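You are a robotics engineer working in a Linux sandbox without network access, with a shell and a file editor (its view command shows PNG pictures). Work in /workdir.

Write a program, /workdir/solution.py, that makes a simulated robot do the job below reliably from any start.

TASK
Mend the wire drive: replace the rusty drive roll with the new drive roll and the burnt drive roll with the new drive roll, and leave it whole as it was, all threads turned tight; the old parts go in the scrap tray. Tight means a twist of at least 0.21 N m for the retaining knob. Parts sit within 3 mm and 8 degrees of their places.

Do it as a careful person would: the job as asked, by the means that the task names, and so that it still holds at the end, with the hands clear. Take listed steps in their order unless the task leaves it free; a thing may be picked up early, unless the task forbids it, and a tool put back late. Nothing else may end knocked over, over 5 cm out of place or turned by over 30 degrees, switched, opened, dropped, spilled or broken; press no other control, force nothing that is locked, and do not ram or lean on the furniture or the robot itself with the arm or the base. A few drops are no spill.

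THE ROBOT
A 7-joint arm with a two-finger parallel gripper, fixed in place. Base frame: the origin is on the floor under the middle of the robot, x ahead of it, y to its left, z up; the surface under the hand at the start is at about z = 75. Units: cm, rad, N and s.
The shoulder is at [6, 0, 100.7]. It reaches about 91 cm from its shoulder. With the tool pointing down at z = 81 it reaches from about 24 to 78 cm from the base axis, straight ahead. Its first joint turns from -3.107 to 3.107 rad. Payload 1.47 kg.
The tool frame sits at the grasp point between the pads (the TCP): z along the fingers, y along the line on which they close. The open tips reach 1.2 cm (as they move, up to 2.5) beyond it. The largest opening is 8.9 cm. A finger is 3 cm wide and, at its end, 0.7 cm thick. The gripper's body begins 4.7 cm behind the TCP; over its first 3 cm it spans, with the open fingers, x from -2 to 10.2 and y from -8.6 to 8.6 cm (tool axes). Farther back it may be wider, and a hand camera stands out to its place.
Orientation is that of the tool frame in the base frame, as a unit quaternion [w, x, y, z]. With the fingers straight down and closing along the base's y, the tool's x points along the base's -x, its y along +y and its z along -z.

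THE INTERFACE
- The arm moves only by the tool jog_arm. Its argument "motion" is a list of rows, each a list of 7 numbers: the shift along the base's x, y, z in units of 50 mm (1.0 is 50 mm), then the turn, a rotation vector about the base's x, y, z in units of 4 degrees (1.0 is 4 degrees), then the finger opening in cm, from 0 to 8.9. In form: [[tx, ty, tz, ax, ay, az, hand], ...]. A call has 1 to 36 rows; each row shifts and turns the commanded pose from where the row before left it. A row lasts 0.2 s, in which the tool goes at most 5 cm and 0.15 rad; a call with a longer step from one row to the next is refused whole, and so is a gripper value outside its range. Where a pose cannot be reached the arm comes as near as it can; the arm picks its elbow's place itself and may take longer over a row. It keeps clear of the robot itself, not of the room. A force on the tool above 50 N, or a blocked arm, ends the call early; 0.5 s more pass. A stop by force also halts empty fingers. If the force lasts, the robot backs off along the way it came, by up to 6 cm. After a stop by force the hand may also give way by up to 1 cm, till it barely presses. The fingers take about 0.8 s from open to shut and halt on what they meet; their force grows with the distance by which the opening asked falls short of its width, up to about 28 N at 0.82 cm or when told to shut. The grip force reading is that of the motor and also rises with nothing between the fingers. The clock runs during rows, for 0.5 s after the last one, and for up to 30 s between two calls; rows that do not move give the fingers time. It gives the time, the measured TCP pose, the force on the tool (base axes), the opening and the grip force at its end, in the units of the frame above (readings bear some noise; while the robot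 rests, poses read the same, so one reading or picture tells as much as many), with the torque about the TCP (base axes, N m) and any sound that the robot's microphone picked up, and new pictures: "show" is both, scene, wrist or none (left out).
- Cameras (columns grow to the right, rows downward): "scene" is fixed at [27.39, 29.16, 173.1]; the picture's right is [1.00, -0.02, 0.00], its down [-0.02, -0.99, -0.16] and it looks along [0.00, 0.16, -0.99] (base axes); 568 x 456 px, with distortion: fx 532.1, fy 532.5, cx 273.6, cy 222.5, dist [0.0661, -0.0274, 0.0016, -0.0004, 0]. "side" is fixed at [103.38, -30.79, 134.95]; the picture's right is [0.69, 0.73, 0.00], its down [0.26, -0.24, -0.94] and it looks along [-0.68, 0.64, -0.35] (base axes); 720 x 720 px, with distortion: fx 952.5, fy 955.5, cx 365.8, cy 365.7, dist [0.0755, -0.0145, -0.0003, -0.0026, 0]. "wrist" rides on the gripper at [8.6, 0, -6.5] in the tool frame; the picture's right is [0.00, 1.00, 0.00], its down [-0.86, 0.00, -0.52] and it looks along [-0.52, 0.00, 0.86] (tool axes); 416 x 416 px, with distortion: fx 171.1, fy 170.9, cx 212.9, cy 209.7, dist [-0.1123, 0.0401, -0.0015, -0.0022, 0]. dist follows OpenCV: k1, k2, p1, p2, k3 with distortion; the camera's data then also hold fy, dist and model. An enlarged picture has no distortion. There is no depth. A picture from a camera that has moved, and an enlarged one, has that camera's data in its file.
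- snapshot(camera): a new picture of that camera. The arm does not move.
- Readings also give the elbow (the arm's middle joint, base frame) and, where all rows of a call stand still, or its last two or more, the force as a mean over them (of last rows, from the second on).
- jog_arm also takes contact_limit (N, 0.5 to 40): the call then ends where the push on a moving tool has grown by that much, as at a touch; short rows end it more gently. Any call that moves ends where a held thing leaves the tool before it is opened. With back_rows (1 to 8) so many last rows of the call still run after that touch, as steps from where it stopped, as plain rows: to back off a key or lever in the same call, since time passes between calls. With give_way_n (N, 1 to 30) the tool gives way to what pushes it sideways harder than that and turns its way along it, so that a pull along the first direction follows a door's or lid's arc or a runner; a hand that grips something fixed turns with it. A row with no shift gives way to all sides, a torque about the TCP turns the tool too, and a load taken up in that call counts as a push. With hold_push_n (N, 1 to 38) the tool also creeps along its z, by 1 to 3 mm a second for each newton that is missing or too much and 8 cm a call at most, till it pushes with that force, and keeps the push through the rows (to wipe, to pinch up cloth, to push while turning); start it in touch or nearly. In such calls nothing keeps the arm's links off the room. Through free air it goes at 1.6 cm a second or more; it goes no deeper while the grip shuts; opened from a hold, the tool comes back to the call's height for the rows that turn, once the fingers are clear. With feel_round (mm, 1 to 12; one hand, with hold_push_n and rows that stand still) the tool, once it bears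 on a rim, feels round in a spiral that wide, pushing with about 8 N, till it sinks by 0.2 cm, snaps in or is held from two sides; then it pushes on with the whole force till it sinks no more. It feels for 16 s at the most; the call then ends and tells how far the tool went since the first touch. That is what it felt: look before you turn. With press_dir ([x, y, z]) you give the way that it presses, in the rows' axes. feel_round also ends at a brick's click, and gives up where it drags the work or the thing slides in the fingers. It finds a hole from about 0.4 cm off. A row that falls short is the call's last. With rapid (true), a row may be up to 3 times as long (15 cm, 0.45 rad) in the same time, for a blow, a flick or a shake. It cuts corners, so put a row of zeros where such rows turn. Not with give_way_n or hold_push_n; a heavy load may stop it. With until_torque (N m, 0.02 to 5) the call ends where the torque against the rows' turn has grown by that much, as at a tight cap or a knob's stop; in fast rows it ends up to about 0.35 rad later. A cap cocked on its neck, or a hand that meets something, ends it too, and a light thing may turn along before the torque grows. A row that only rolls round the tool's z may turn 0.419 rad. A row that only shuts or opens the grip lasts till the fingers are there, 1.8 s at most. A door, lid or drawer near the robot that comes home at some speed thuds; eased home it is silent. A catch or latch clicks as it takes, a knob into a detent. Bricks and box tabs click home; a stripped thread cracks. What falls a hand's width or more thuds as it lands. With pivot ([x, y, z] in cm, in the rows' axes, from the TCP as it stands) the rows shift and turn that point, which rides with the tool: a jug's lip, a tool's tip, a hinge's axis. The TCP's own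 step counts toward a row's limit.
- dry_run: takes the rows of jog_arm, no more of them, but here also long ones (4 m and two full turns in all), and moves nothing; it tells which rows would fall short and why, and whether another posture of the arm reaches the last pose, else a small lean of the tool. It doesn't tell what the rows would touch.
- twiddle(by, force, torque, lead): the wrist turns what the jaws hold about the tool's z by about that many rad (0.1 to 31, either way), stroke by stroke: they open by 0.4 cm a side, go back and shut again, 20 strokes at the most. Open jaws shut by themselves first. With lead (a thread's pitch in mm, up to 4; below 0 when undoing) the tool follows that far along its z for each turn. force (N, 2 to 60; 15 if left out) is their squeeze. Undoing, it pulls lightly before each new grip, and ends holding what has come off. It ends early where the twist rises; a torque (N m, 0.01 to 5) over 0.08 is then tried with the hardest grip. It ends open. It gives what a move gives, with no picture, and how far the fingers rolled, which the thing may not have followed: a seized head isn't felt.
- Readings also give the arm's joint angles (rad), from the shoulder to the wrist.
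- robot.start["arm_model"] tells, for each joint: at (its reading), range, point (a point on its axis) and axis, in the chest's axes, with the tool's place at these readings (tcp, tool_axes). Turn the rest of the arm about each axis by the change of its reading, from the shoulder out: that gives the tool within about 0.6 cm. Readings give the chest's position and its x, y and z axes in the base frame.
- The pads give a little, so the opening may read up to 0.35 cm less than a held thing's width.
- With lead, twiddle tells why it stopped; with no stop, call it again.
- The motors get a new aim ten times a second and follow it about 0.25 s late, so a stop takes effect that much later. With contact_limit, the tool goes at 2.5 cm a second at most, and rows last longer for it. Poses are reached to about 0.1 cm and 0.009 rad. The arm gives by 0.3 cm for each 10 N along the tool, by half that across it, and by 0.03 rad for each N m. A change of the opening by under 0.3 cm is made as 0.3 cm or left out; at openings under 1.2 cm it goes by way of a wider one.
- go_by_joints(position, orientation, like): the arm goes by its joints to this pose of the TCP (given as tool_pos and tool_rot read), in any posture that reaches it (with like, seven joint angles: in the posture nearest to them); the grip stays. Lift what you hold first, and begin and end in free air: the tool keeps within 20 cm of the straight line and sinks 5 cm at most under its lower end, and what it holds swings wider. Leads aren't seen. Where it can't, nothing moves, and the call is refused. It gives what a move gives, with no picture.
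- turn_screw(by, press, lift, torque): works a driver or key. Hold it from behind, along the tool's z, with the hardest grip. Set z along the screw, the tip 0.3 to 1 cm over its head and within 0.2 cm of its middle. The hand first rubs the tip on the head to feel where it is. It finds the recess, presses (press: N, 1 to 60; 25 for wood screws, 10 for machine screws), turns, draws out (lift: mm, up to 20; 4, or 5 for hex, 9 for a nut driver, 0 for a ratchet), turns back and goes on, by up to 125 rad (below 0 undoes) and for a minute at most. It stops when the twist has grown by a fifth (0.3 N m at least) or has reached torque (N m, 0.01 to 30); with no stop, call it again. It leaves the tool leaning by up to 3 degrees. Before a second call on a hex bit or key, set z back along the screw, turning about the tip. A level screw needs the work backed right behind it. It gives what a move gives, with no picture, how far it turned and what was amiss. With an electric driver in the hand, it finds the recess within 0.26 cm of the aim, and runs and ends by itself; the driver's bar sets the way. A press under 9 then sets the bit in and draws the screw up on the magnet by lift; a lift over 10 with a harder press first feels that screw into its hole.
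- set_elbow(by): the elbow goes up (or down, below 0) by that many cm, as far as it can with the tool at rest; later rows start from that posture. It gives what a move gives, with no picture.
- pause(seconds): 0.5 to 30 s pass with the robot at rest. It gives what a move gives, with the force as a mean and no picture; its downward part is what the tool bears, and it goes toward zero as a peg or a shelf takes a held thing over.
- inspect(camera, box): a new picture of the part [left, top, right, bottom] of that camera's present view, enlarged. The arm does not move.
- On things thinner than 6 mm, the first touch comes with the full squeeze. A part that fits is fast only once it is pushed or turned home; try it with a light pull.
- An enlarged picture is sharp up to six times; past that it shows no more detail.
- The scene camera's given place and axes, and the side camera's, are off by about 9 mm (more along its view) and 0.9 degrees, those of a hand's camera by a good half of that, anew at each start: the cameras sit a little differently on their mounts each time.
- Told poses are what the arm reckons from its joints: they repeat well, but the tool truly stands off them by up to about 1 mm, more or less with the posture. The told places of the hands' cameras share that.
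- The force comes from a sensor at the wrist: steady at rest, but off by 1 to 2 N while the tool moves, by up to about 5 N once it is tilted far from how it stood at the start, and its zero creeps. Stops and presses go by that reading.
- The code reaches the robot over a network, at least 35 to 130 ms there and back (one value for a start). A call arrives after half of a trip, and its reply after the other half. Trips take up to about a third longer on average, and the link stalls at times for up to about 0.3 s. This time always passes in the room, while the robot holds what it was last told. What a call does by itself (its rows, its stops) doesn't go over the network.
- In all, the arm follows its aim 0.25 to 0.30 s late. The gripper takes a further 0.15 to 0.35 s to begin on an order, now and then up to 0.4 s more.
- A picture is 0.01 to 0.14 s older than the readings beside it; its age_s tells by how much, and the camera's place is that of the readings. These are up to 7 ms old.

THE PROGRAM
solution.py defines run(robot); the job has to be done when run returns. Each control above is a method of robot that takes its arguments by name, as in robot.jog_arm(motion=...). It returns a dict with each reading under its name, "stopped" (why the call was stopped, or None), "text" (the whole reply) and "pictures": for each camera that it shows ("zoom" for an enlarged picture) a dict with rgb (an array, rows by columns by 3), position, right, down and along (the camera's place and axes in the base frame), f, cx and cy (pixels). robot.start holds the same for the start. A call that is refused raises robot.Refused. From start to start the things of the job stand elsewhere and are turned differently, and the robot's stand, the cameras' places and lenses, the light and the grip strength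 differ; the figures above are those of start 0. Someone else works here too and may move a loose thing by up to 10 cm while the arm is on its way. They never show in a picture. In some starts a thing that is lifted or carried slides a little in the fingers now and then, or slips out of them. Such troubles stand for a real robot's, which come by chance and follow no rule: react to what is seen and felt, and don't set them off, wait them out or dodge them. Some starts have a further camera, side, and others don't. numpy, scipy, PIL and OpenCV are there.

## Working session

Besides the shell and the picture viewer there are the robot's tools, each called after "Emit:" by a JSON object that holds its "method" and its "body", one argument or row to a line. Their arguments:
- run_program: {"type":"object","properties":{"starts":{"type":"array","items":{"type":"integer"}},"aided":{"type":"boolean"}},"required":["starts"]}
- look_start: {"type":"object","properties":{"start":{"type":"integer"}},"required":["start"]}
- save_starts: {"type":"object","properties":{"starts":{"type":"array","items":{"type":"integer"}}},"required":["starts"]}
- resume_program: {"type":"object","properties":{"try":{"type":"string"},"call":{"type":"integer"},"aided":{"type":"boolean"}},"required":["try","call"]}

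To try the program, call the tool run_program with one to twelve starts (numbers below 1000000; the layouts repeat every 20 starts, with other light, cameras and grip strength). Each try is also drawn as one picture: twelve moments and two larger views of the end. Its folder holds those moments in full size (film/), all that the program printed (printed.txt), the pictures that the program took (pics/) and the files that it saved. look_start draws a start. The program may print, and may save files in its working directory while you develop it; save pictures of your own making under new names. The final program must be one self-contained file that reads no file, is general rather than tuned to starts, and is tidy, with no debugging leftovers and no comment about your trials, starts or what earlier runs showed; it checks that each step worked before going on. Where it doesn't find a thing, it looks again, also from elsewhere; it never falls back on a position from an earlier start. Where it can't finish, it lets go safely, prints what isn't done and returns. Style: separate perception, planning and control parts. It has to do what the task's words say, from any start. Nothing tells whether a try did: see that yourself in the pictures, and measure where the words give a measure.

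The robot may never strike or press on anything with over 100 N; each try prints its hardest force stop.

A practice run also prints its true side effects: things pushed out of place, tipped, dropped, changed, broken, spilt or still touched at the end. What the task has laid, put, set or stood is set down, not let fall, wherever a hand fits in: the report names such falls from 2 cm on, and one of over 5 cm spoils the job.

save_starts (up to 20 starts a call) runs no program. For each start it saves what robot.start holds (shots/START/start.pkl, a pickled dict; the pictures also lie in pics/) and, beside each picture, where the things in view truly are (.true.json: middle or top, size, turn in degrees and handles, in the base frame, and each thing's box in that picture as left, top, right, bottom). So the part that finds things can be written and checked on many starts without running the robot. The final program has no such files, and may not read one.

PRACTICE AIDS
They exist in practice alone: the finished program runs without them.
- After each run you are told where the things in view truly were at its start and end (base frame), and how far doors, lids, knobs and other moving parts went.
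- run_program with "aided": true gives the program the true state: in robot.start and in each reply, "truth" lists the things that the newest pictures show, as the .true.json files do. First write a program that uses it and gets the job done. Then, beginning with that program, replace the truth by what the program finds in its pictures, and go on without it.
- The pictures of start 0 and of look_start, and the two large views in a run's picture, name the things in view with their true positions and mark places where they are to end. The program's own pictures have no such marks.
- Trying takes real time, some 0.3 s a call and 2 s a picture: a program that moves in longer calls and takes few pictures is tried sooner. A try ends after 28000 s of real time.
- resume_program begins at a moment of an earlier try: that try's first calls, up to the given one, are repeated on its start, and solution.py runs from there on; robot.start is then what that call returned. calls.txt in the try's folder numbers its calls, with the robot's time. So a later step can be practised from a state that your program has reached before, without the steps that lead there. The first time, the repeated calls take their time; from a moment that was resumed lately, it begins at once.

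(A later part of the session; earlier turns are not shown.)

```bash
cd /workdir && cat src/d_find.py
```

```text
# ----------------------------------------------------------------------------------------------
# Perception: finding the things
# ----------------------------------------------------------------------------------------------

class Plan:
    """A view laid out on a level plane: square, rows along y, with the scale in px per cm."""

    def __init__(self, view, centre, half, scale):
        self.centre, self.scale = np.array(centre, float), scale
        self.half = int(half * scale)
        span = np.arange(-self.half, self.half + 1) / scale
        self.points = self.centre + np.stack([*np.meshgrid(span, span), np.zeros((len(span),) * 2)],
                                             -1)
        pixels = view.project(self.points)
        density = view.lens.f[0] / max(5.0, view.camera.p[2] - centre[2]) / scale
        image = cv2.GaussianBlur(view.rgb, (0, 0), max(0.5, 0.4 * density))
        self.rgb = view.sample(pixels, image)
        ahead = view.camera.inverse()(self.points)[..., 2] > 3
        coarse = self.points[::4, ::4]
        seen = view.sees(coarse.reshape(-1, 3)).reshape(coarse.shape[:2])
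        seen = np.repeat(np.repeat(seen, 4, 0), 4, 1)[:len(span), :len(span)]
        self.seen = seen & ahead & view.lens.shows(pixels)

    def point(self, column, row):
        return self.centre + np.array([column - self.half, row - self.half, 0]) / self.scale

    def best_match(self, values, picture, x_range, y_range, yaws):
        """Where a picture, given as a function of x and y, is most like the values."""
        x, y = np.meshgrid(np.arange(*x_range, 1 / self.scale), np.arange(*y_range, 1 / self.scale))
        template = cv2.GaussianBlur(picture(x, y).astype(np.float32), (0, 0), 0.7)
        values = np.where(self.seen, values, values[self.seen].mean()).astype(np.float32)
        best, pose = -1.0, None
        for yaw in yaws:
            to_plan = cv2.getRotationMatrix2D((self.half, self.half), -yaw / DEG, 1.0)
            turned = cv2.warpAffine(values, to_plan, values.shape, borderValue=float(values.mean()),
                                    flags=cv2.INTER_LINEAR | cv2.WARP_INVERSE_MAP)
            scores = cv2.matchTemplate(turned, template, cv2.TM_CCOEFF_NORMED)
            _, score, _, corner = cv2.minMaxLoc(scores)
            if score > best:
                origin = np.array(corner) - np.array([x_range[0], y_range[0]]) * self.scale
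                best, pose = score, Pose.level(self.point(*to_plan @ [*origin, 1]), yaw)
        return best, pose


def ground_of(view, z):
    """The middle and half the width of what a view shows of a level plane."""
    camera = view.camera
    height = camera.p[2] - z
    ahead = camera.axis[:2] / max(0.7, -camera.axis[2])
    half = min(55.0, 1.1 * height * view.lens.size.max() / 2 / view.lens.f[0])
    return np.r_[camera.p[:2] + height * ahead, z], max(half, 22.0)


def spot_drive(view):
    """The score and rough pose of what looks most like the drive."""
    plan = Plan(view, *ground_of(view, SURFACE_Z - FOOT_Z), scale=2.5)
    return plan.best_match(plan.rgb.mean(-1), DRIVE.picture, (-11.6, 11.7), (-6.8, 9.3),
                           np.arange(0, 360, 4) * DEG)


LYING = np.r_[2.0, 2.0, 0.03, 0.1 * DEG, 0.1 * DEG, 10 * DEG]
UNKNOWN = np.r_[2.0, 2.0, 1.0, 2 * DEG, 2 * DEG, 10 * DEG]


def fit_drive(view, guess, spread=LYING, reach=0.0):
    """The drive's pose in one view, and the share of the gears' teeth that bear it out."""
    pose = guess
    if reach:
        edges = Edges(view, DRIVE.rough, guess)
        if len(edges.points) < 30:
            return guess, 0.0
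        shift = edges.best_shift(reach)
        ray = unit(guess.p - view.camera.p)
        pose = guess.shifted(shift - ray * shift[2] / ray[2])
        pose = fit([view], DRIVE.rough, pose, spread, (0.6, 0.45, 0.3), guess)
    pose = fit([view], DRIVE.rough, pose, spread, (0.25, 0.15), guess)
    pose = fit([view], DRIVE.fine, pose, spread, (0.1, 0.06), guess)
    return pose, support([view], DRIVE.gears, pose)


def calibrate(sightings, mount, drive):
    """The hand camera's true place on its mount and the drive's pose, from views of the drive.

    Each sighting is a view and the drive's pose in its camera's axes.
    """
    prior = Pose.level([*drive.p[:2], SURFACE_Z - FOOT_Z], drive.yaw)
    spread = np.r_[3.0, 3.0, 1.0, 0.5 * DEG, 0.5 * DEG, 10 * DEG]
    matches = [Edges(view, DRIVE.fine, view.camera @ seen).match(0.06) for view, seen in sightings]
    for tolerance in (1.0, 0.2, 0.05, 0.03):
        drive, mount = adjust(matches, drive, prior, spread, tolerance, mount)
    for view, _ in sightings:
        view.camera = view.told @ mount
    return mount, drive


def colour_on(views, pose, radius, z, blockers=()):
    """The median colour on a circle about a pose's z axis."""
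    points, colours = circle((0, 0, z), radius, 48).points, []
    for view in views:
        seen = view.sees(pose(points))
        if blockers:
            seen &= ~hidden_by(blockers, points, pose.inverse()(view.camera.p), 0.1)
        colours += list(view.sample(view.project(pose(points))[None], view.rgb)[0][seen])
    return np.median(colours, axis=0) if colours else np.ones(3)


def roll_state(colour):
    """Rust is brown and burnt steel violet; a new roll is grey, or mirrors the light blue above."""
    red, green, blue = colour / colour.mean()
    return "rusty" if red - green > 0.25 else "burnt" if blue > 1.08 and green < 0.96 else "new"


def spot_rounds(view, kind, centre, half, count=6):
    """Scores and places of what looks most like a part's top face, on the centre's level."""
    plan = Plan(view, centre, half, scale=8)
    image = np.sqrt(plan.rgb + 20) * 20
    gx, gy = (cv2.Sobel(image, cv2.CV_32F, *order) / 8 for order in ((1, 0), (0, 1)))
    rings = [kind.radius] + ([1.05] if kind.bore else [])
    evidence = [[] for _ in rings]
    roughness = 0

    def at(values, radius, a):
        shift = np.array([[1, 0, -radius * plan.scale * np.cos(a)],
                          [0, 1, -radius * plan.scale * np.sin(a)]])
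        return cv2.warpAffine(values, shift, values.shape)

    for a in np.arange(24) * np.pi / 12:
        out = np.linalg.norm(gx * np.cos(a) + gy * np.sin(a), axis=-1)
        round_about = np.linalg.norm(gy * np.cos(a) - gx * np.sin(a), axis=-1)
        edge = np.sqrt(np.clip((out - round_about) / 15, 0, 1)).astype(np.float32) * plan.seen
        for found, radius in zip(evidence, rings):
            found.append(np.max([at(edge, radius * s, a) for s in (0.86, 0.93, 1, 1.07)], axis=0))
        busy = np.clip(np.hypot(out, round_about) / 25, 0, 1).astype(np.float32)
        roughness = roughness + at(busy, 0.74 * kind.radius if kind.bore else 0.7, a) / 24
    score = np.prod([np.mean(found, axis=0) for found in evidence], axis=0) ** (1 / len(rings))
    score = cv2.GaussianBlur(score * (1 - roughness), (0, 0), 1.0)
    rows, columns = np.nonzero((score == ndimage.maximum_filter(score, 17)) & (score > 0.25))
    order = np.argsort(-score[rows, columns])[:count]
    return [(float(score[r, c]), plan.point(c, r)) for r, c in zip(rows[order], columns[order])]


RESTING = np.r_[1.0, 1.0, 1.0, 20 * DEG, 20 * DEG, 30 * DEG]


def fit_part(views, kind, guess, spread, reaches=(0.3, 0.2, 0.1), prior=None):
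    """A part's pose near a guess, and the share of its face's edges that bear it out."""
    prior = prior or guess
    pose = fit(views, kind.rough, guess, spread, reaches, prior)
    pose = fit(views, kind.fine, pose, spread, (0.06, 0.04, 0.04), prior)
    return pose, support(views, kind.face, pose, 0.03)


def fit_standing(view, kind, top):
    """A part whose top face is near a point; a roll may lean and be turned any way."""
    if not kind.bore:
        guess = Pose(top - kind.height * UP)
        guess = guess.shifted(Edges(view, kind.rough, guess).best_shift(1.0))
        return fit_part([view], kind, guess, RESTING)
    results = []
    leans = [np.zeros(3)] + [20 * DEG * d for d in circle((0, 0, 0), 1, 6).points]
    for lean in leans:
        for yaw in np.arange(3) * HEX_STEP / 3:
            axes = turn(lean) @ turn(UP * yaw)
            guess = Pose(top - kind.height * axes[:, 2], axes)
            results.append(fit_part([view], kind, guess, RESTING, (0.5, 0.35, 0.2, 0.1)))
            if results[-1][1] > 0.9:
                return results[-1]
    return max(results, key=lambda result: result[1])


def fit_fallen(views, kind, near):
    """A part whose middle is near a point, however it lies, and the share that bears it out."""
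    span = np.arange(-1.8, 1.9, 0.15)
    middles = near + np.stack(np.meshgrid(span, span, span), -1).reshape(-1, 3)
    lookups, guesses = {}, []
    for axis in directions(100)[:50 if kind.bore else 100]:
        pose, total = Pose(near - axis * kind.height / 2, swing(UP, axis)), 0
        for view in views:
            shifts, scores = Edges(view, kind.contour, pose).shift_scores(2.2, 0.13)
            if view not in lookups:
                local, there = view.camera.inverse()(near), view.camera.inverse()(middles)
                seen_shifts = there[:, :2] * local[2] / there[:, 2:] - local[:2]
                lookups[view] = cKDTree(shifts).query(seen_shifts)[1]
            total = total + scores[lookups[view]]
        guesses.append((total.max(), pose.shifted(middles[total.argmax()] - near)))
    results = []
    for _, guess in sorted(guesses, key=lambda guess: -guess[0])[:8]:
        for spin in np.arange(3 if kind.bore else 1) * HEX_STEP / 3:
            pose = fit(views, kind.contour, guess @ Pose.level((0, 0, 0), spin), RESTING,
                       (0.35, 0.25, 0.15, 0.1, 0.06))
            results.append((kind.facing(pose, UP), support(views, kind.contour, pose)))
    return max(results, key=lambda result: result[1])


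def spot_changes(before, after, centre, half):
    """Points on the centre's level where two views from the same place differ over a part's size."""
    plans = [Plan(view, centre, half, scale=6) for view in (before, after)]
    old, new = (np.sqrt(plan.rgb + 20) * 20 for plan in plans)
    near = np.ones((3, 3), np.uint8)
    excess = np.maximum(new - cv2.dilate(old, near), cv2.erode(old, near) - new).max(-1)
    change = np.clip((excess - 5) / 15, 0, 1) * (plans[0].seen & plans[1].seen)
    score = cv2.GaussianBlur(change.astype(np.float32), (0, 0), 1.2 * plans[0].scale)
    rows, columns = np.nonzero((score == ndimage.maximum_filter(score, 19)) & (score > 0.12))
    return [plans[0].point(column, row) for row, column in zip(rows, columns)]


def levelled(pose):
    """A pose that is level within what a picture can tell, made quite level."""
    return Pose.level(pose.p, pose.yaw) if pose.axis[2] > np.cos(4 * DEG) else pose


IN_HAND = np.r_[0.5, 0.05, 0.5, 2 * DEG, 15 * DEG, 10 * DEG]


def fit_held(view, kind, held):
    """A held part's pose in the tool frame, which may have slid from the one expected."""
    tool, results = view.hand[0], []
    for pitch in np.array([0, 12, -12, 25, -25, 40, -40]) * DEG:
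        axes = turn([0, pitch, 0]) @ held.R
        guess = tool @ Pose(kind.middle(held) - axes[:, 2] * kind.height / 2, axes)
        for start in (guess, guess.shifted(Edges(view, kind.rough, guess).best_shift(1.2))):
            pose, _ = fit_part([view], kind, start, IN_HAND, prior=guess)
            results.append((tool.inverse() @ pose, support([view], kind.fine, pose, 0.025)))
        if max(share for _, share in results) > 0.75:
            break
    return max(results, key=lambda result: result[1])


def spot_tray(view, floor_z):
    """The score and pose of what looks most like the red tray; its long side is along y."""
    plan = Plan(view, *ground_of(view, floor_z + TRAY_RIM), scale=4)
    red, green, blue = np.moveaxis(plan.rgb, -1, 0)
    redness = np.clip(((red - np.maximum(green, blue)) / (red + 10) - 0.25) / 0.25, 0, 1)

    def picture(x, y):
        return 1.0 * ((np.abs(x) < TRAY_SIZE[0] / 2) & (np.abs(y) < TRAY_SIZE[1] / 2))

    ranges = [(-half - 1.5, half + 1.6) for half in TRAY_SIZE / 2]
    redness += np.random.default_rng(0).normal(0, 0.02, redness.shape)
    score, pose = plan.best_match(redness, picture, *ranges, np.arange(0, 180, 2) * DEG)
    return score, pose.shifted(-TRAY_RIM * UP)


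class Sweep:
    """A view without distortion, made ready to be compared with others plane by plane."""

    BLIND = 500.0

    def __init__(self, view):
        (fx, fy), (cx, cy) = view.lens.f, view.lens.centre
        self.eye, self.size = view.camera.p, tuple(int(n) for n in view.lens.size)
        self.rays = view.camera.R @ np.linalg.inv([[fx, 0, cx], [0, fy, cy], [0, 0, 1]])
        self.detail = (view.smooth - cv2.GaussianBlur(view.smooth, (0, 0), 4)) / view.smooth.mean()
        self.detail *= 200
        columns, rows = np.meshgrid(*(np.arange(4, n, 8) for n in self.size))
        far = self.eye + 25 * unit(self.through(columns.ravel(), rows.ravel()))
        blind = ndimage.binary_dilation(~view.sees(far).reshape(rows.shape), iterations=2)
        self.blind = cv2.resize(blind.astype(np.uint8), self.size) > 0

    def through(self, columns, rows):
        """The rays through pixels."""
        return np.c_[columns, rows, np.ones(len(rows))] @ self.rays.T

    def mismatch(self, other, z):
        """How unlike each pixel is to the other view, if what it shows lies at height z."""
        onto = np.outer(self.eye - other.eye, self.rays[2]) / (z - self.eye[2]) + self.rays
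        image = np.where(other.blind[..., None], np.float32(self.BLIND), other.detail)
        warped = cv2.warpPerspective(image, np.linalg.inv(other.rays) @ onto, self.size,
                                     flags=cv2.INTER_LINEAR | cv2.WARP_INVERSE_MAP,
                                     borderValue=(self.BLIND,) * 3)
        return cv2.blur(np.abs(warped - self.detail).sum(-1), (7, 7))


def raised_points(views, floor_z, highest):
    """Points on the edges of whatever stands on the floor.

    The first view is the middle one; the others follow in pairs, taken from opposite sides of it.
    """
    first, *others = (Sweep(view) for view in views)
    height = first.eye[2]
    levels = height - 1 / np.linspace(1 / height, 1 / (height - highest), 96)
    costs = np.array([sum(np.minimum(first.mismatch(a, z), first.mismatch(b, z))
                          for a, b in zip(others[::2], others[1::2])) / 2 for z in levels])
    best, least = costs.argmin(0), costs.min(0)
    energy = cv2.blur(np.abs(first.detail).sum(-1), (7, 7))
    slope = np.hypot(*np.gradient(first.detail, axis=(0, 1))).sum(-1)
    on_edge = (slope > 3) & (slope > 0.8 * ndimage.maximum_filter(slope, 5)) & ~first.blind
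    sure = (least < 0.65 * energy) & (least < 0.7 * costs[levels < floor_z + 0.3].min(0))
    rows, columns = np.nonzero(on_edge & sure & (best < len(levels) - 1)
                               & (levels[best] > floor_z + 0.6))
    rays = first.through(columns, rows)
    points = first.eye + rays * ((levels[best[rows, columns]] - height) / rays[:, 2])[:, None]
    points = points[cKDTree(points).query_ball_point(points, 0.6, return_length=True) >= 6]
    return points[np.unique(np.round(points / 0.2), axis=0, return_index=True)[1]]


def filled_out(points, floor_z):
    """The points, and more round the tall ones: glass shows little but its foot and highlights."""
    tall = points[points[:, 2] > floor_z + 6.5]
    if len(tall) == 0:
        return points
    gaps, nearest = cKDTree(tall[:, :2]).query(points[:, :2])
    under = np.c_[points[:, :2], tall[nearest, 2] + 1.0][gaps < 2.2]
    return np.vstack([points] + [under + shift for shift in circle((0, 0, 0), 0.4, 6).points])


class Eyes:
    """The cameras. The mount is where the hand's camera truly sits, against where it is told."""

    def __init__(self, robot, arm):
        self.robot, self.arm, self.mount = robot, arm, Pose()
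        picture = self.snapshot("wrist")
        self.lens, self.on_tool = Lens(picture), arm.pose.inverse() @ told_pose(picture)

    def snapshot(self, camera):
        return self.robot.snapshot(camera=camera)["pictures"][camera]

    def overview(self):
        return View(self.snapshot("scene"))

    def hand_view(self, picture, past_load=True):
        solids, load = gripper_solids(self.arm.width), self.arm.load
        if load and past_load:
            solids.append(Cylinder(load.held.p, load.kind.radius + 0.3, (-5, load.held.p[2] + 0.3)))
        return View(picture, self.mount, (self.arm.pose, solids))

    def wide(self):
        return self.hand_view(self.snapshot("wrist"))

    def close_up(self, point, half, past_load=True):
        """An enlarged view that reaches about half to each side of a point."""
        local = (self.arm.pose @ self.on_tool @ self.mount).inverse()(point)
        rim = self.lens.project(local + circle((0, 0, 0), half, 8).points)
        size = int(np.clip(np.ptp(rim, axis=0).max(), 30, self.lens.size.min()))
        corner = np.clip((rim.min(0) + rim.max(0) - size) / 2, 0, self.lens.size - size).astype(int)
        reply = self.robot.inspect(camera="wrist", box=[int(v) for v in (*corner, *corner + size)])
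        return self.hand_view(reply["pictures"]["zoom"], past_load)
```

```bash
cd /workdir && cat src/e_plan.py src/f_control.py
```

```text
# ----------------------------------------------------------------------------------------------
# Planning
# ----------------------------------------------------------------------------------------------

SHOULDER = np.array([6.0, 0.0, 100.7])
WRIST_BEHIND, WRIST_INSIDE, WRIST_REACH = 24.7, 7.6, 63.6
WRIST_ROLL = 155 * DEG
YAWS = np.arange(0, 360, 5) * DEG


def bearing(point):
    return np.arctan2(*(point - SHOULDER)[1::-1])


def wrist_roll(tool):
    return wrap(tool.yaw - bearing(tool.p))


def in_reach(tool):
    flange = tool.p - WRIST_BEHIND * tool.axis
    out = heading(bearing(flange))
    wrist = flange - WRIST_INSIDE * unit(out - tool.axis * (out @ tool.axis))
    return np.linalg.norm(wrist - SHOULDER) < WRIST_REACH


def leaned_into_reach(tool, pivot=None):
    """The tool pose, with the fingers tipped outwards about a point as far as the reach needs."""
    pivot = tool.p if pivot is None else pivot
    hinge = np.cross(heading(bearing(tool.p)), UP)
    for angle in np.arange(0, 31) * DEG:
        lean = turn(hinge * angle)
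        leaned = Pose(pivot + lean @ (tool.p - pivot), lean @ tool.R)
        if in_reach(leaned):
            break
    return leaned


def path(start, goal, roll, shift_step, turn_step):
    """Tool poses along a straight line that turn the way round that the wrist's roll allows."""
    rolled = roll + wrap(wrist_roll(start) - roll)
    twist = wrist_roll(goal) - rolled + wrap(bearing(goal.p) - bearing(start.p))
    first, last = (rotvec_of(swing(-UP, pose.axis)) for pose in (start, goal))
    count = int(max(np.linalg.norm(goal.p - start.p) / shift_step,
                    (abs(twist) + np.linalg.norm(last - first)) / turn_step)) + 1
    return [Pose(start.p + s * (goal.p - start.p),
                 turn(first + s * (last - first)) @ Pose.hanging(goal.p, start.yaw + s * twist).R)
            for s in np.linspace(0, 1, count + 1)]


class Bench:
    """What is known of the room round the drive, and the tool poses that follow from it.

    Mounted counts the parts on each shaft.
    """

    def __init__(self, drive):
        self.drive = drive
        self.first_seen = drive
        self.mounted = {-SHAFT_X: 2, SHAFT_X: 2}
        x, z = np.meshgrid(np.arange(-45, 35, 1.0), np.arange(0, 26, 1.0))
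        behind = np.stack([x, FREE_BEHIND + 0.2 * z, FOOT_Z + z], -1).reshape(-1, 3)
        self.backdrop = drive(behind)
        self.body = np.vstack([solid.cover(0.3) for solid in drive_solids()])

    @property
    def floor_z(self):
        return self.drive.p[2] + FOOT_Z

    @property
    def travel_z(self):
        return self.drive.p[2] + 8.5

    @property
    def facing(self):
        """The hand's yaw with the camera over the pressure rollers."""
        return self.drive.yaw + np.pi / 2

    def safe_z(self, tool):
        """The travelling height, raised by as much as a leaning tool's camera may hang down."""
        return self.travel_z + max(0.0, 10.3 * np.sin(tool.tilt) - 4.7 * np.cos(tool.tilt) - 3.2)

    def on_shaft(self, x, z=0.0):
        return self.drive @ Pose([x, 0, z])

    def on_deck(self, side):
        return self.drive @ Pose([np.sign(side) * DECK_CORNER[0], DECK_CORNER[1], DECK_Z])

    def over_drive(self, points, margin=0.0):
        return (np.abs(self.drive.inverse()(points)[..., :2] - DECK_MIDDLE) < DECK_HALF + margin).all(-1)

    def landing(self, eye, point):
        """Where the middle of a part would rest that is seen from the eye in line with a point."""
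        ray = (point - eye) / (eye - point)[2]
        line = eye + ray * (eye[2] - np.arange(self.travel_z, self.floor_z + 1.3, -0.2))[:, None]
        free = distance_to(drive_solids(), self.drive.inverse()(line)) > 1.0
        return line[-1] if free.all() else line[free.argmin()]

    def is_mounted(self, kind, point):
        """Whether a part of this kind at a point is one that is known to be on a shaft."""
        return any(np.linalg.norm((self.on_shaft(x).p - point)[:2]) < 1.5
                   for x, count in self.mounted.items() if count > (kind is KNOB))

    def obstacles(self):
        """Points on top of the drive, of what is on its shafts and of the board behind it."""
        shafts = [solid.cover(0.3) for x, count in self.mounted.items()
                  for solid in shaft_solids(x, count)]
        return np.vstack([self.drive(np.vstack([self.body, *shafts])), self.backdrop])

    def allows(self, point):
        """Whether the hand may go to a point."""
        return (self.first_seen.inverse()(point)[1] < FREE_BEHIND - 1
                and 25 < np.linalg.norm((point - SHOULDER)[:2]) < 82)

    def looking_at(self, point, height=13.0, ahead=5.0):
        """A tool pose from which the camera looks almost straight down on a point."""
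        room = FREE_BEHIND - self.first_seen.inverse()(point)[1]
        ahead = max(ahead, 9.0 - room)
        yaw = bearing(point) + np.clip(wrap(self.facing - bearing(point)), -np.pi / 2, np.pi / 2)
        tcp = np.r_[(point - ahead * heading(yaw))[:2], max(point[2] + height, self.travel_z)]
        return leaned_into_reach(Pose.hanging(tcp, yaw))

    def calibration_poses(self):
        target = self.drive([0, 1.5, 0])
        for yaw, pitch in [(0, 0), (0, 25), (80, 20), (80, 0), (-80, 0), (-80, 20)]:
            tool = Pose.hanging(target, self.facing + yaw * DEG)
            tool = tool @ Pose(R=turn([0, pitch * DEG, 0])) @ Pose([0, 0, -11.2])
            if abs(wrist_roll(tool)) < WRIST_ROLL:
                yield leaned_into_reach(tool, target)

    def watch_points(self):
        """Points on the bench about which a part that slips may come to rest."""
        return self.first_seen([(x, 2.0, FOOT_Z / 2) for x in (-17, 0, 17)])

    def route(self, start, goal):
        """Tool poses that lead over the things to above a goal, and turn clear of the board."""
        height = max(self.safe_z(start), self.safe_z(goal))
        ends = [end.shifted(UP * max(0.0, height - end.p[2])) for end in (start, goal)]
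        if abs(wrap(goal.yaw - start.yaw)) > 20 * DEG:
            back = self.first_seen.R[:, 1]
            ends[1:1] = [end.shifted(-back * max(0.0, (end.p - self.first_seen.p) @ back - 6))
                         for end in ends]
        return [leaned_into_reach(end) for end in ends]

    def drawn_back(self, tool):
        """The tool pose moved back along the fingers to the travelling height."""
        distance = max(0.0, self.travel_z - tool.p[2]) / max(0.4, np.cos(tool.tilt))
        return leaned_into_reach(tool.shifted(-distance * tool.axis))


def clearance(tool, opening, points, enough=1.0):
    """The least distance between the hand, on its way in, and points over its fingertips."""
    local = tool.inverse()(points)
    local = local[(local[:, 2] < tip_reach(opening) + 0.1) & (np.abs(local[:, :2]) < 12).all(1)]
    return min(enough, distance_to(hand_solids(opening), local).min()) if len(local) else enough


def fingertips(kind):
    half = kind.width / 2 + 0.7
    return np.array(rectangle((-1.5, 1.5), (-half, half), tip_reach(kind.width)))


def grasp_at(kind, point, axes, shift, depth):
    """The tool pose with a point between the pads, shift towards the camera and depth from the tips."""
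    return Pose(point - axes @ [shift, 0, tip_reach(kind.width) - depth], axes)


def straight_grasp(kind, part, yaw):
    axes = swing(UP, part.axis) @ Pose.hanging(part.p, yaw).R
    return grasp_at(kind, kind.grip_point(part), axes, kind.grip_shift,
                    kind.grip_height - kind.tip_height)


def grasps(kind, part, floor_z):
    """Tool poses that pinch a part across its axis, with the fingertips over what it rests on."""
    point, lying = kind.grip_point(part), part.tilt > 35 * DEG
    if lying:
        up, yaws = UP, np.arctan2(part.axis[1], part.axis[0]) + np.array([0, np.pi])
        room, deepest = point[2] - kind.bottom(part) - 0.25, 0.9
    else:
        up, yaws, deepest = part.axis * np.sign(part.axis[2]), YAWS, np.inf
        room = kind.grip_height - kind.tip_height if part.axis[2] > 0 else 0.4
    for pitch in np.array([0, 12, -12, 24, -24] + [36, -36] * lying) * DEG:
        shifts = [0.0, 0.6, -0.6] if lying else [-0.6 * np.sign(pitch) or kind.grip_shift]
        for shift in shifts:
            corner = (1.5 + shift * np.sign(pitch)) * abs(np.sin(pitch))
            depth = min(deepest, (room - corner) / np.cos(pitch))
            for yaw in yaws if depth > (0.5 if lying else 0.0) else []:
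                axes = swing(UP, up) @ Pose.hanging(point, yaw).R @ turn([0, pitch, 0])
                tool = grasp_at(kind, point, axes, shift, depth)
                sunk = floor_z + 0.2 - tool(fingertips(kind))[:, 2].min()
                yield tool.shifted(-np.clip(sunk, 0, 0.4) * tool.axis)


def plan_grasp(kind, part, floor_z, points, seen, failed):
    """The best grasp that is unlike those that failed, or None if none leaves the hand room.

    Of the points, those only seen may belong to things that are taller than they look.
    """
    opening, best = kind.width + 1.0, (-np.inf, None)
    points = np.vstack([points, seen])
    points = points[np.linalg.norm((points - part.p)[:, :2], axis=1) < 22]
    if_tall = np.c_[seen[::3, :2], np.full(len(seen[::3]), floor_z + 11)]
    for tool in grasps(kind, part, floor_z):
        held = tool.inverse() @ part
        askew = held.tilt if kind.bore else np.arccos(np.clip(-held.axis[2], -1, 1))
        skew = abs(wrap(held.yaw + np.pi / 2, HEX_STEP)) if kind.bore and askew < 0.5 else 0.0
        if part.axis[2] < -np.cos(35 * DEG):
            askew *= 3
        cost = (4 * abs(tool.R[2, 1]) + 0.2 * skew + 0.02 * wrist_roll(tool) ** 2
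                + 0.35 * (askew > 5 * DEG) + 0.3 * askew)
        if (1.5 - cost < best[0] or tool.tilt > 37 * DEG or abs(wrist_roll(tool)) > WRIST_ROLL
                or not in_reach(tool.shifted(-4 * tool.axis))
                or any(angle_between(tool, other) < 11 * DEG
                       and np.linalg.norm(tool.p - other.p) < 0.5 for other in failed)):
            continue
        room = clearance(tool, opening, points, enough=1.5)
        if room > -0.4:
            merit = (np.sqrt(room) if room > 0 else 10 * room - 1) - cost
            merit += 0.2 * max(-1.0, clearance(tool, opening, if_tall))
            best = max(best, (merit, tool), key=lambda option: option[0])
    return best[1]


def grip_is_fit(kind, held):
    """Whether a part held like this can be put on its shaft."""
    heights = held.inverse()(fingertips(kind))[:, 2]
    return heights.min() > 0.1 and held.axis[2] < -np.cos(15 * DEG) and abs(held.p[0] - kind.grip_shift) < 0.8


def plan_mounting(kind, held, goal, points):
    """The tool pose that puts a held part on its shaft with the most room round the fingers."""
    steps = np.arange(6) * HEX_STEP if kind.bore else YAWS
    tools = [goal @ Pose.level((0, 0, 0), step) @ held.inverse() for step in steps]
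    tools = [tool for tool in tools if abs(wrist_roll(tool)) < WRIST_ROLL]
    return max(tools, key=lambda tool: clearance(tool, kind.width + 0.5, points)
               - 0.2 * abs(wrap(tool.yaw - goal.yaw - np.pi / 2)))


def standing_on(kind, held, point, axes):
    """The tool pose with about these axes that sets a held part down on a point."""
    axes = leaned_into_reach(Pose(point - axes @ held.p + 1.5 * UP, axes), point).R
    part = Pose(R=axes) @ held
    return Pose(point - np.r_[part.p[:2], kind.bottom(part)], axes)


def plan_setting_down(kind, held, point, points, near_yaw):
    """The tool pose that sets a held part down as upright as it can, with room round the hand."""
    levelling = rotvec_of(swing(held.axis, -UP))
    angle, best = np.linalg.norm(levelling), (-np.inf, None)
    for lean in np.r_[np.arange(min(angle, 60 * DEG), 0, -6 * DEG), 0]:
        for yaw in YAWS[::2]:
            axes = Pose.hanging(point, yaw).R @ turn(unit(levelling) * lean)
            tool = standing_on(kind, held, point, axes)
            cost = 2 * (angle - lean) + 0.1 * abs(wrap(yaw - near_yaw))
            touches = tool(fingertips(kind))[:, 2].min() < point[2] + 0.1
            if 1 - cost < best[0] or (lean and touches) or abs(wrist_roll(tool)) > WRIST_ROLL - lean:
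                continue
            room = clearance(tool, kind.width + 1.0, points)
            best = max(best, (room - 3 * (room < 0.1) - cost, tool), key=lambda option: option[0])
    return best[1]


def tray_rim(tray):
    return tray(np.vstack([polygon(rectangle((-x, x), (-y, y), TRAY_RIM), 0.3).points
                           for x, y in (TRAY_SIZE / 2 - TRAY_WALL, TRAY_SIZE / 2 - 0.15)]))


def tray_spots(tray, taken):
    """Places on the tray's floor for a roll, the freest first."""
    spots = tray([(0, y, TRAY_FLOOR) for y in (-2.9, 2.9, -4.2, 4.2, 0)])

    def merit(index):
        gaps = [np.linalg.norm((spots[index] - other)[:2]) for other in taken]
        return min(gaps + [5.5]) - 0.3 * (index > 1) + 0.01 * np.linalg.norm(spots[index] - SHOULDER)

    return [spots[index] for index in sorted(range(len(spots)), key=merit, reverse=True)]


# ----------------------------------------------------------------------------------------------
# Control
# ----------------------------------------------------------------------------------------------

class Trouble(Exception):
    """A step did not work."""


class Part:
    """A loose part: its pose where last known, and its pose in the tool frame while it is held."""

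    def __init__(self, kind, state="", pose=None):
        self.kind, self.state, self.pose, self.held = kind, state, pose, None
        self.name = f"{state} {kind.name}".strip()
        self.fallen, self.failed_grasps = False, []


class Arm:
    """Moves the tool and the fingers, and checks that they did as they were told.

    The pose is the one measured, the aim the one commanded.
    """

    ROWS = 36
    SETTLING_ROWS = 3
    TOUCH = 3.0
    SQUEEZE = 0.4

    def __init__(self, robot):
        self.robot, self.load = robot, None
        self.read(robot.start)
        self.aim, self.opening = self.pose, min(self.width, FULL_OPENING)

    def read(self, reply):
        w, x, y, z = reply["tool_rot"]
        self.pose = Pose(reply["tool_pos"], Rotation.from_quat([x, y, z, w]).as_matrix())
        self.width, self.roll = reply["gripper_width"], -reply["joint angles"][6]
        self.moment, self.grip_force = np.array(reply["moment"]), reply["grip_force"]
        self.stopped = reply.get("stopped") or ""

    def is_at(self, goal, shift=0.4, angle=2.5 * DEG):
        return np.linalg.norm(goal.p - self.pose.p) < shift and angle_between(self.pose, goal) < angle

    def holds(self, kind):
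        return self.grip_force > 3 and abs(self.width - kind.width) < 0.3

    def jog(self, poses, **options):
        """Lead the aim through poses, one to a row, until something stops the arm."""
        for first in range(0, len(poses), self.ROWS):
            leg = [self.aim] + poses[first:first + self.ROWS]
            rows = [[*(b.p - a.p) / 5, *rotvec_of(b.R @ a.R.T) / (4 * DEG), self.opening]
                    for a, b in zip(leg, leg[1:])]
            self.read(self.robot.jog_arm(motion=np.array(rows).tolist(), **options))
            followed = not self.stopped and self.is_at(leg[-1])
            self.aim = leg[-1] if followed else self.pose
            self.check_load()
            if not followed:
                return

    def check_load(self):
        load = self.load
        if load:
            load.pose = self.pose @ load.held
            if not self.holds(load.kind):
                self.load, load.fallen = None, True
                raise Trouble(f"the {load.name} slipped out of the fingers")

    def go(self, goal, shift_step, **options):
        for _ in range(2):
            poses = path(self.aim, goal, self.roll, shift_step, 0.13)[1:]
            self.jog(poses + poses[-1:] * self.SETTLING_ROWS, **options)
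            if self.stopped or self.is_at(goal):
                break
        error = self.aim.inverse() @ self.pose
        self.aim = self.aim.nudged(0.25 * np.r_[error.p, rotvec_of(error.R)])

    def move(self, *goals, shift_step=2.5):
        """Go through free air."""
        for goal in goals:
            if not self.is_at(goal, 0.15, 0.8 * DEG):
                self.go(goal, shift_step)
                if not self.is_at(goal, 0.8, 4 * DEG):
                    raise Trouble(f"the arm fell short ({self.stopped or 'out of reach'})")

    def approach(self, goal):
        """Go slowly where the hand is near things."""
        self.go(goal, 0.3, contact_limit=self.TOUCH)
        if not self.is_at(goal):
            raise Trouble("the hand met something on its way")

    def probe(self, shift, shift_step=0.1, limit=TOUCH):
        """Go on by a shift until the tool touches something. Tells whether it did."""
        shares = np.linspace(0, 1, int(np.linalg.norm(shift) / shift_step) + 2)[1:]
        self.jog([self.aim.shifted(share * shift) for share in shares], contact_limit=limit)
        return bool(self.stopped)

    def feel_in(self):
        """Feel round for the way down, and end with the held part resting lightly."""
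        self.jog([self.aim] * 10, hold_push_n=8, feel_round=3, press_dir=[0, 0, -1])
        if not self.stopped:
            self.probe(-0.5 * UP, shift_step=0.05, limit=2.0)

    def set_opening(self, opening):
        self.load, self.opening = None, min(opening, FULL_OPENING)
        self.jog([self.aim] * 2)

    def take(self, part, pose):
        """Close the fingers on a part, only so far that they cannot flick it away if it slips."""
        self.set_opening(part.kind.width - self.SQUEEZE)
        if not self.holds(part.kind):
            self.jog([self.aim] * 3)
        if not self.holds(part.kind):
            self.set_opening(max(self.width, part.kind.width) + 0.9)
            raise Trouble(f"the fingers missed the {part.name}")
        self.carry(part, pose)

    def carry(self, part, pose):
        self.load, self.opening = part, part.kind.width - self.SQUEEZE
        part.pose, part.held = pose, part.kind.facing(self.pose.inverse() @ pose, -UP)
        part.fallen, part.failed_grasps = False, []

    def twiddle(self, **options):
        self.load = None
        self.read(self.robot.twiddle(force=30, **options))
        self.aim, self.opening = self.pose, min(self.width, FULL_OPENING)
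        return self.stopped

    def bears_twist(self, twist):
        """Whether what the open fingers stand round holds against a clockwise twist."""
        opening, zero = self.opening, self.moment[2]
        self.set_opening(0.0)
        felt = 0.0
        for _ in range(12):
            self.jog([self.aim @ Pose.level((0, 0, 0), 0.5 * DEG)] * 3)
            felt = self.moment[2] - zero
            if felt >= twist:
                break
        self.set_opening(opening)
        return felt >= twist
```

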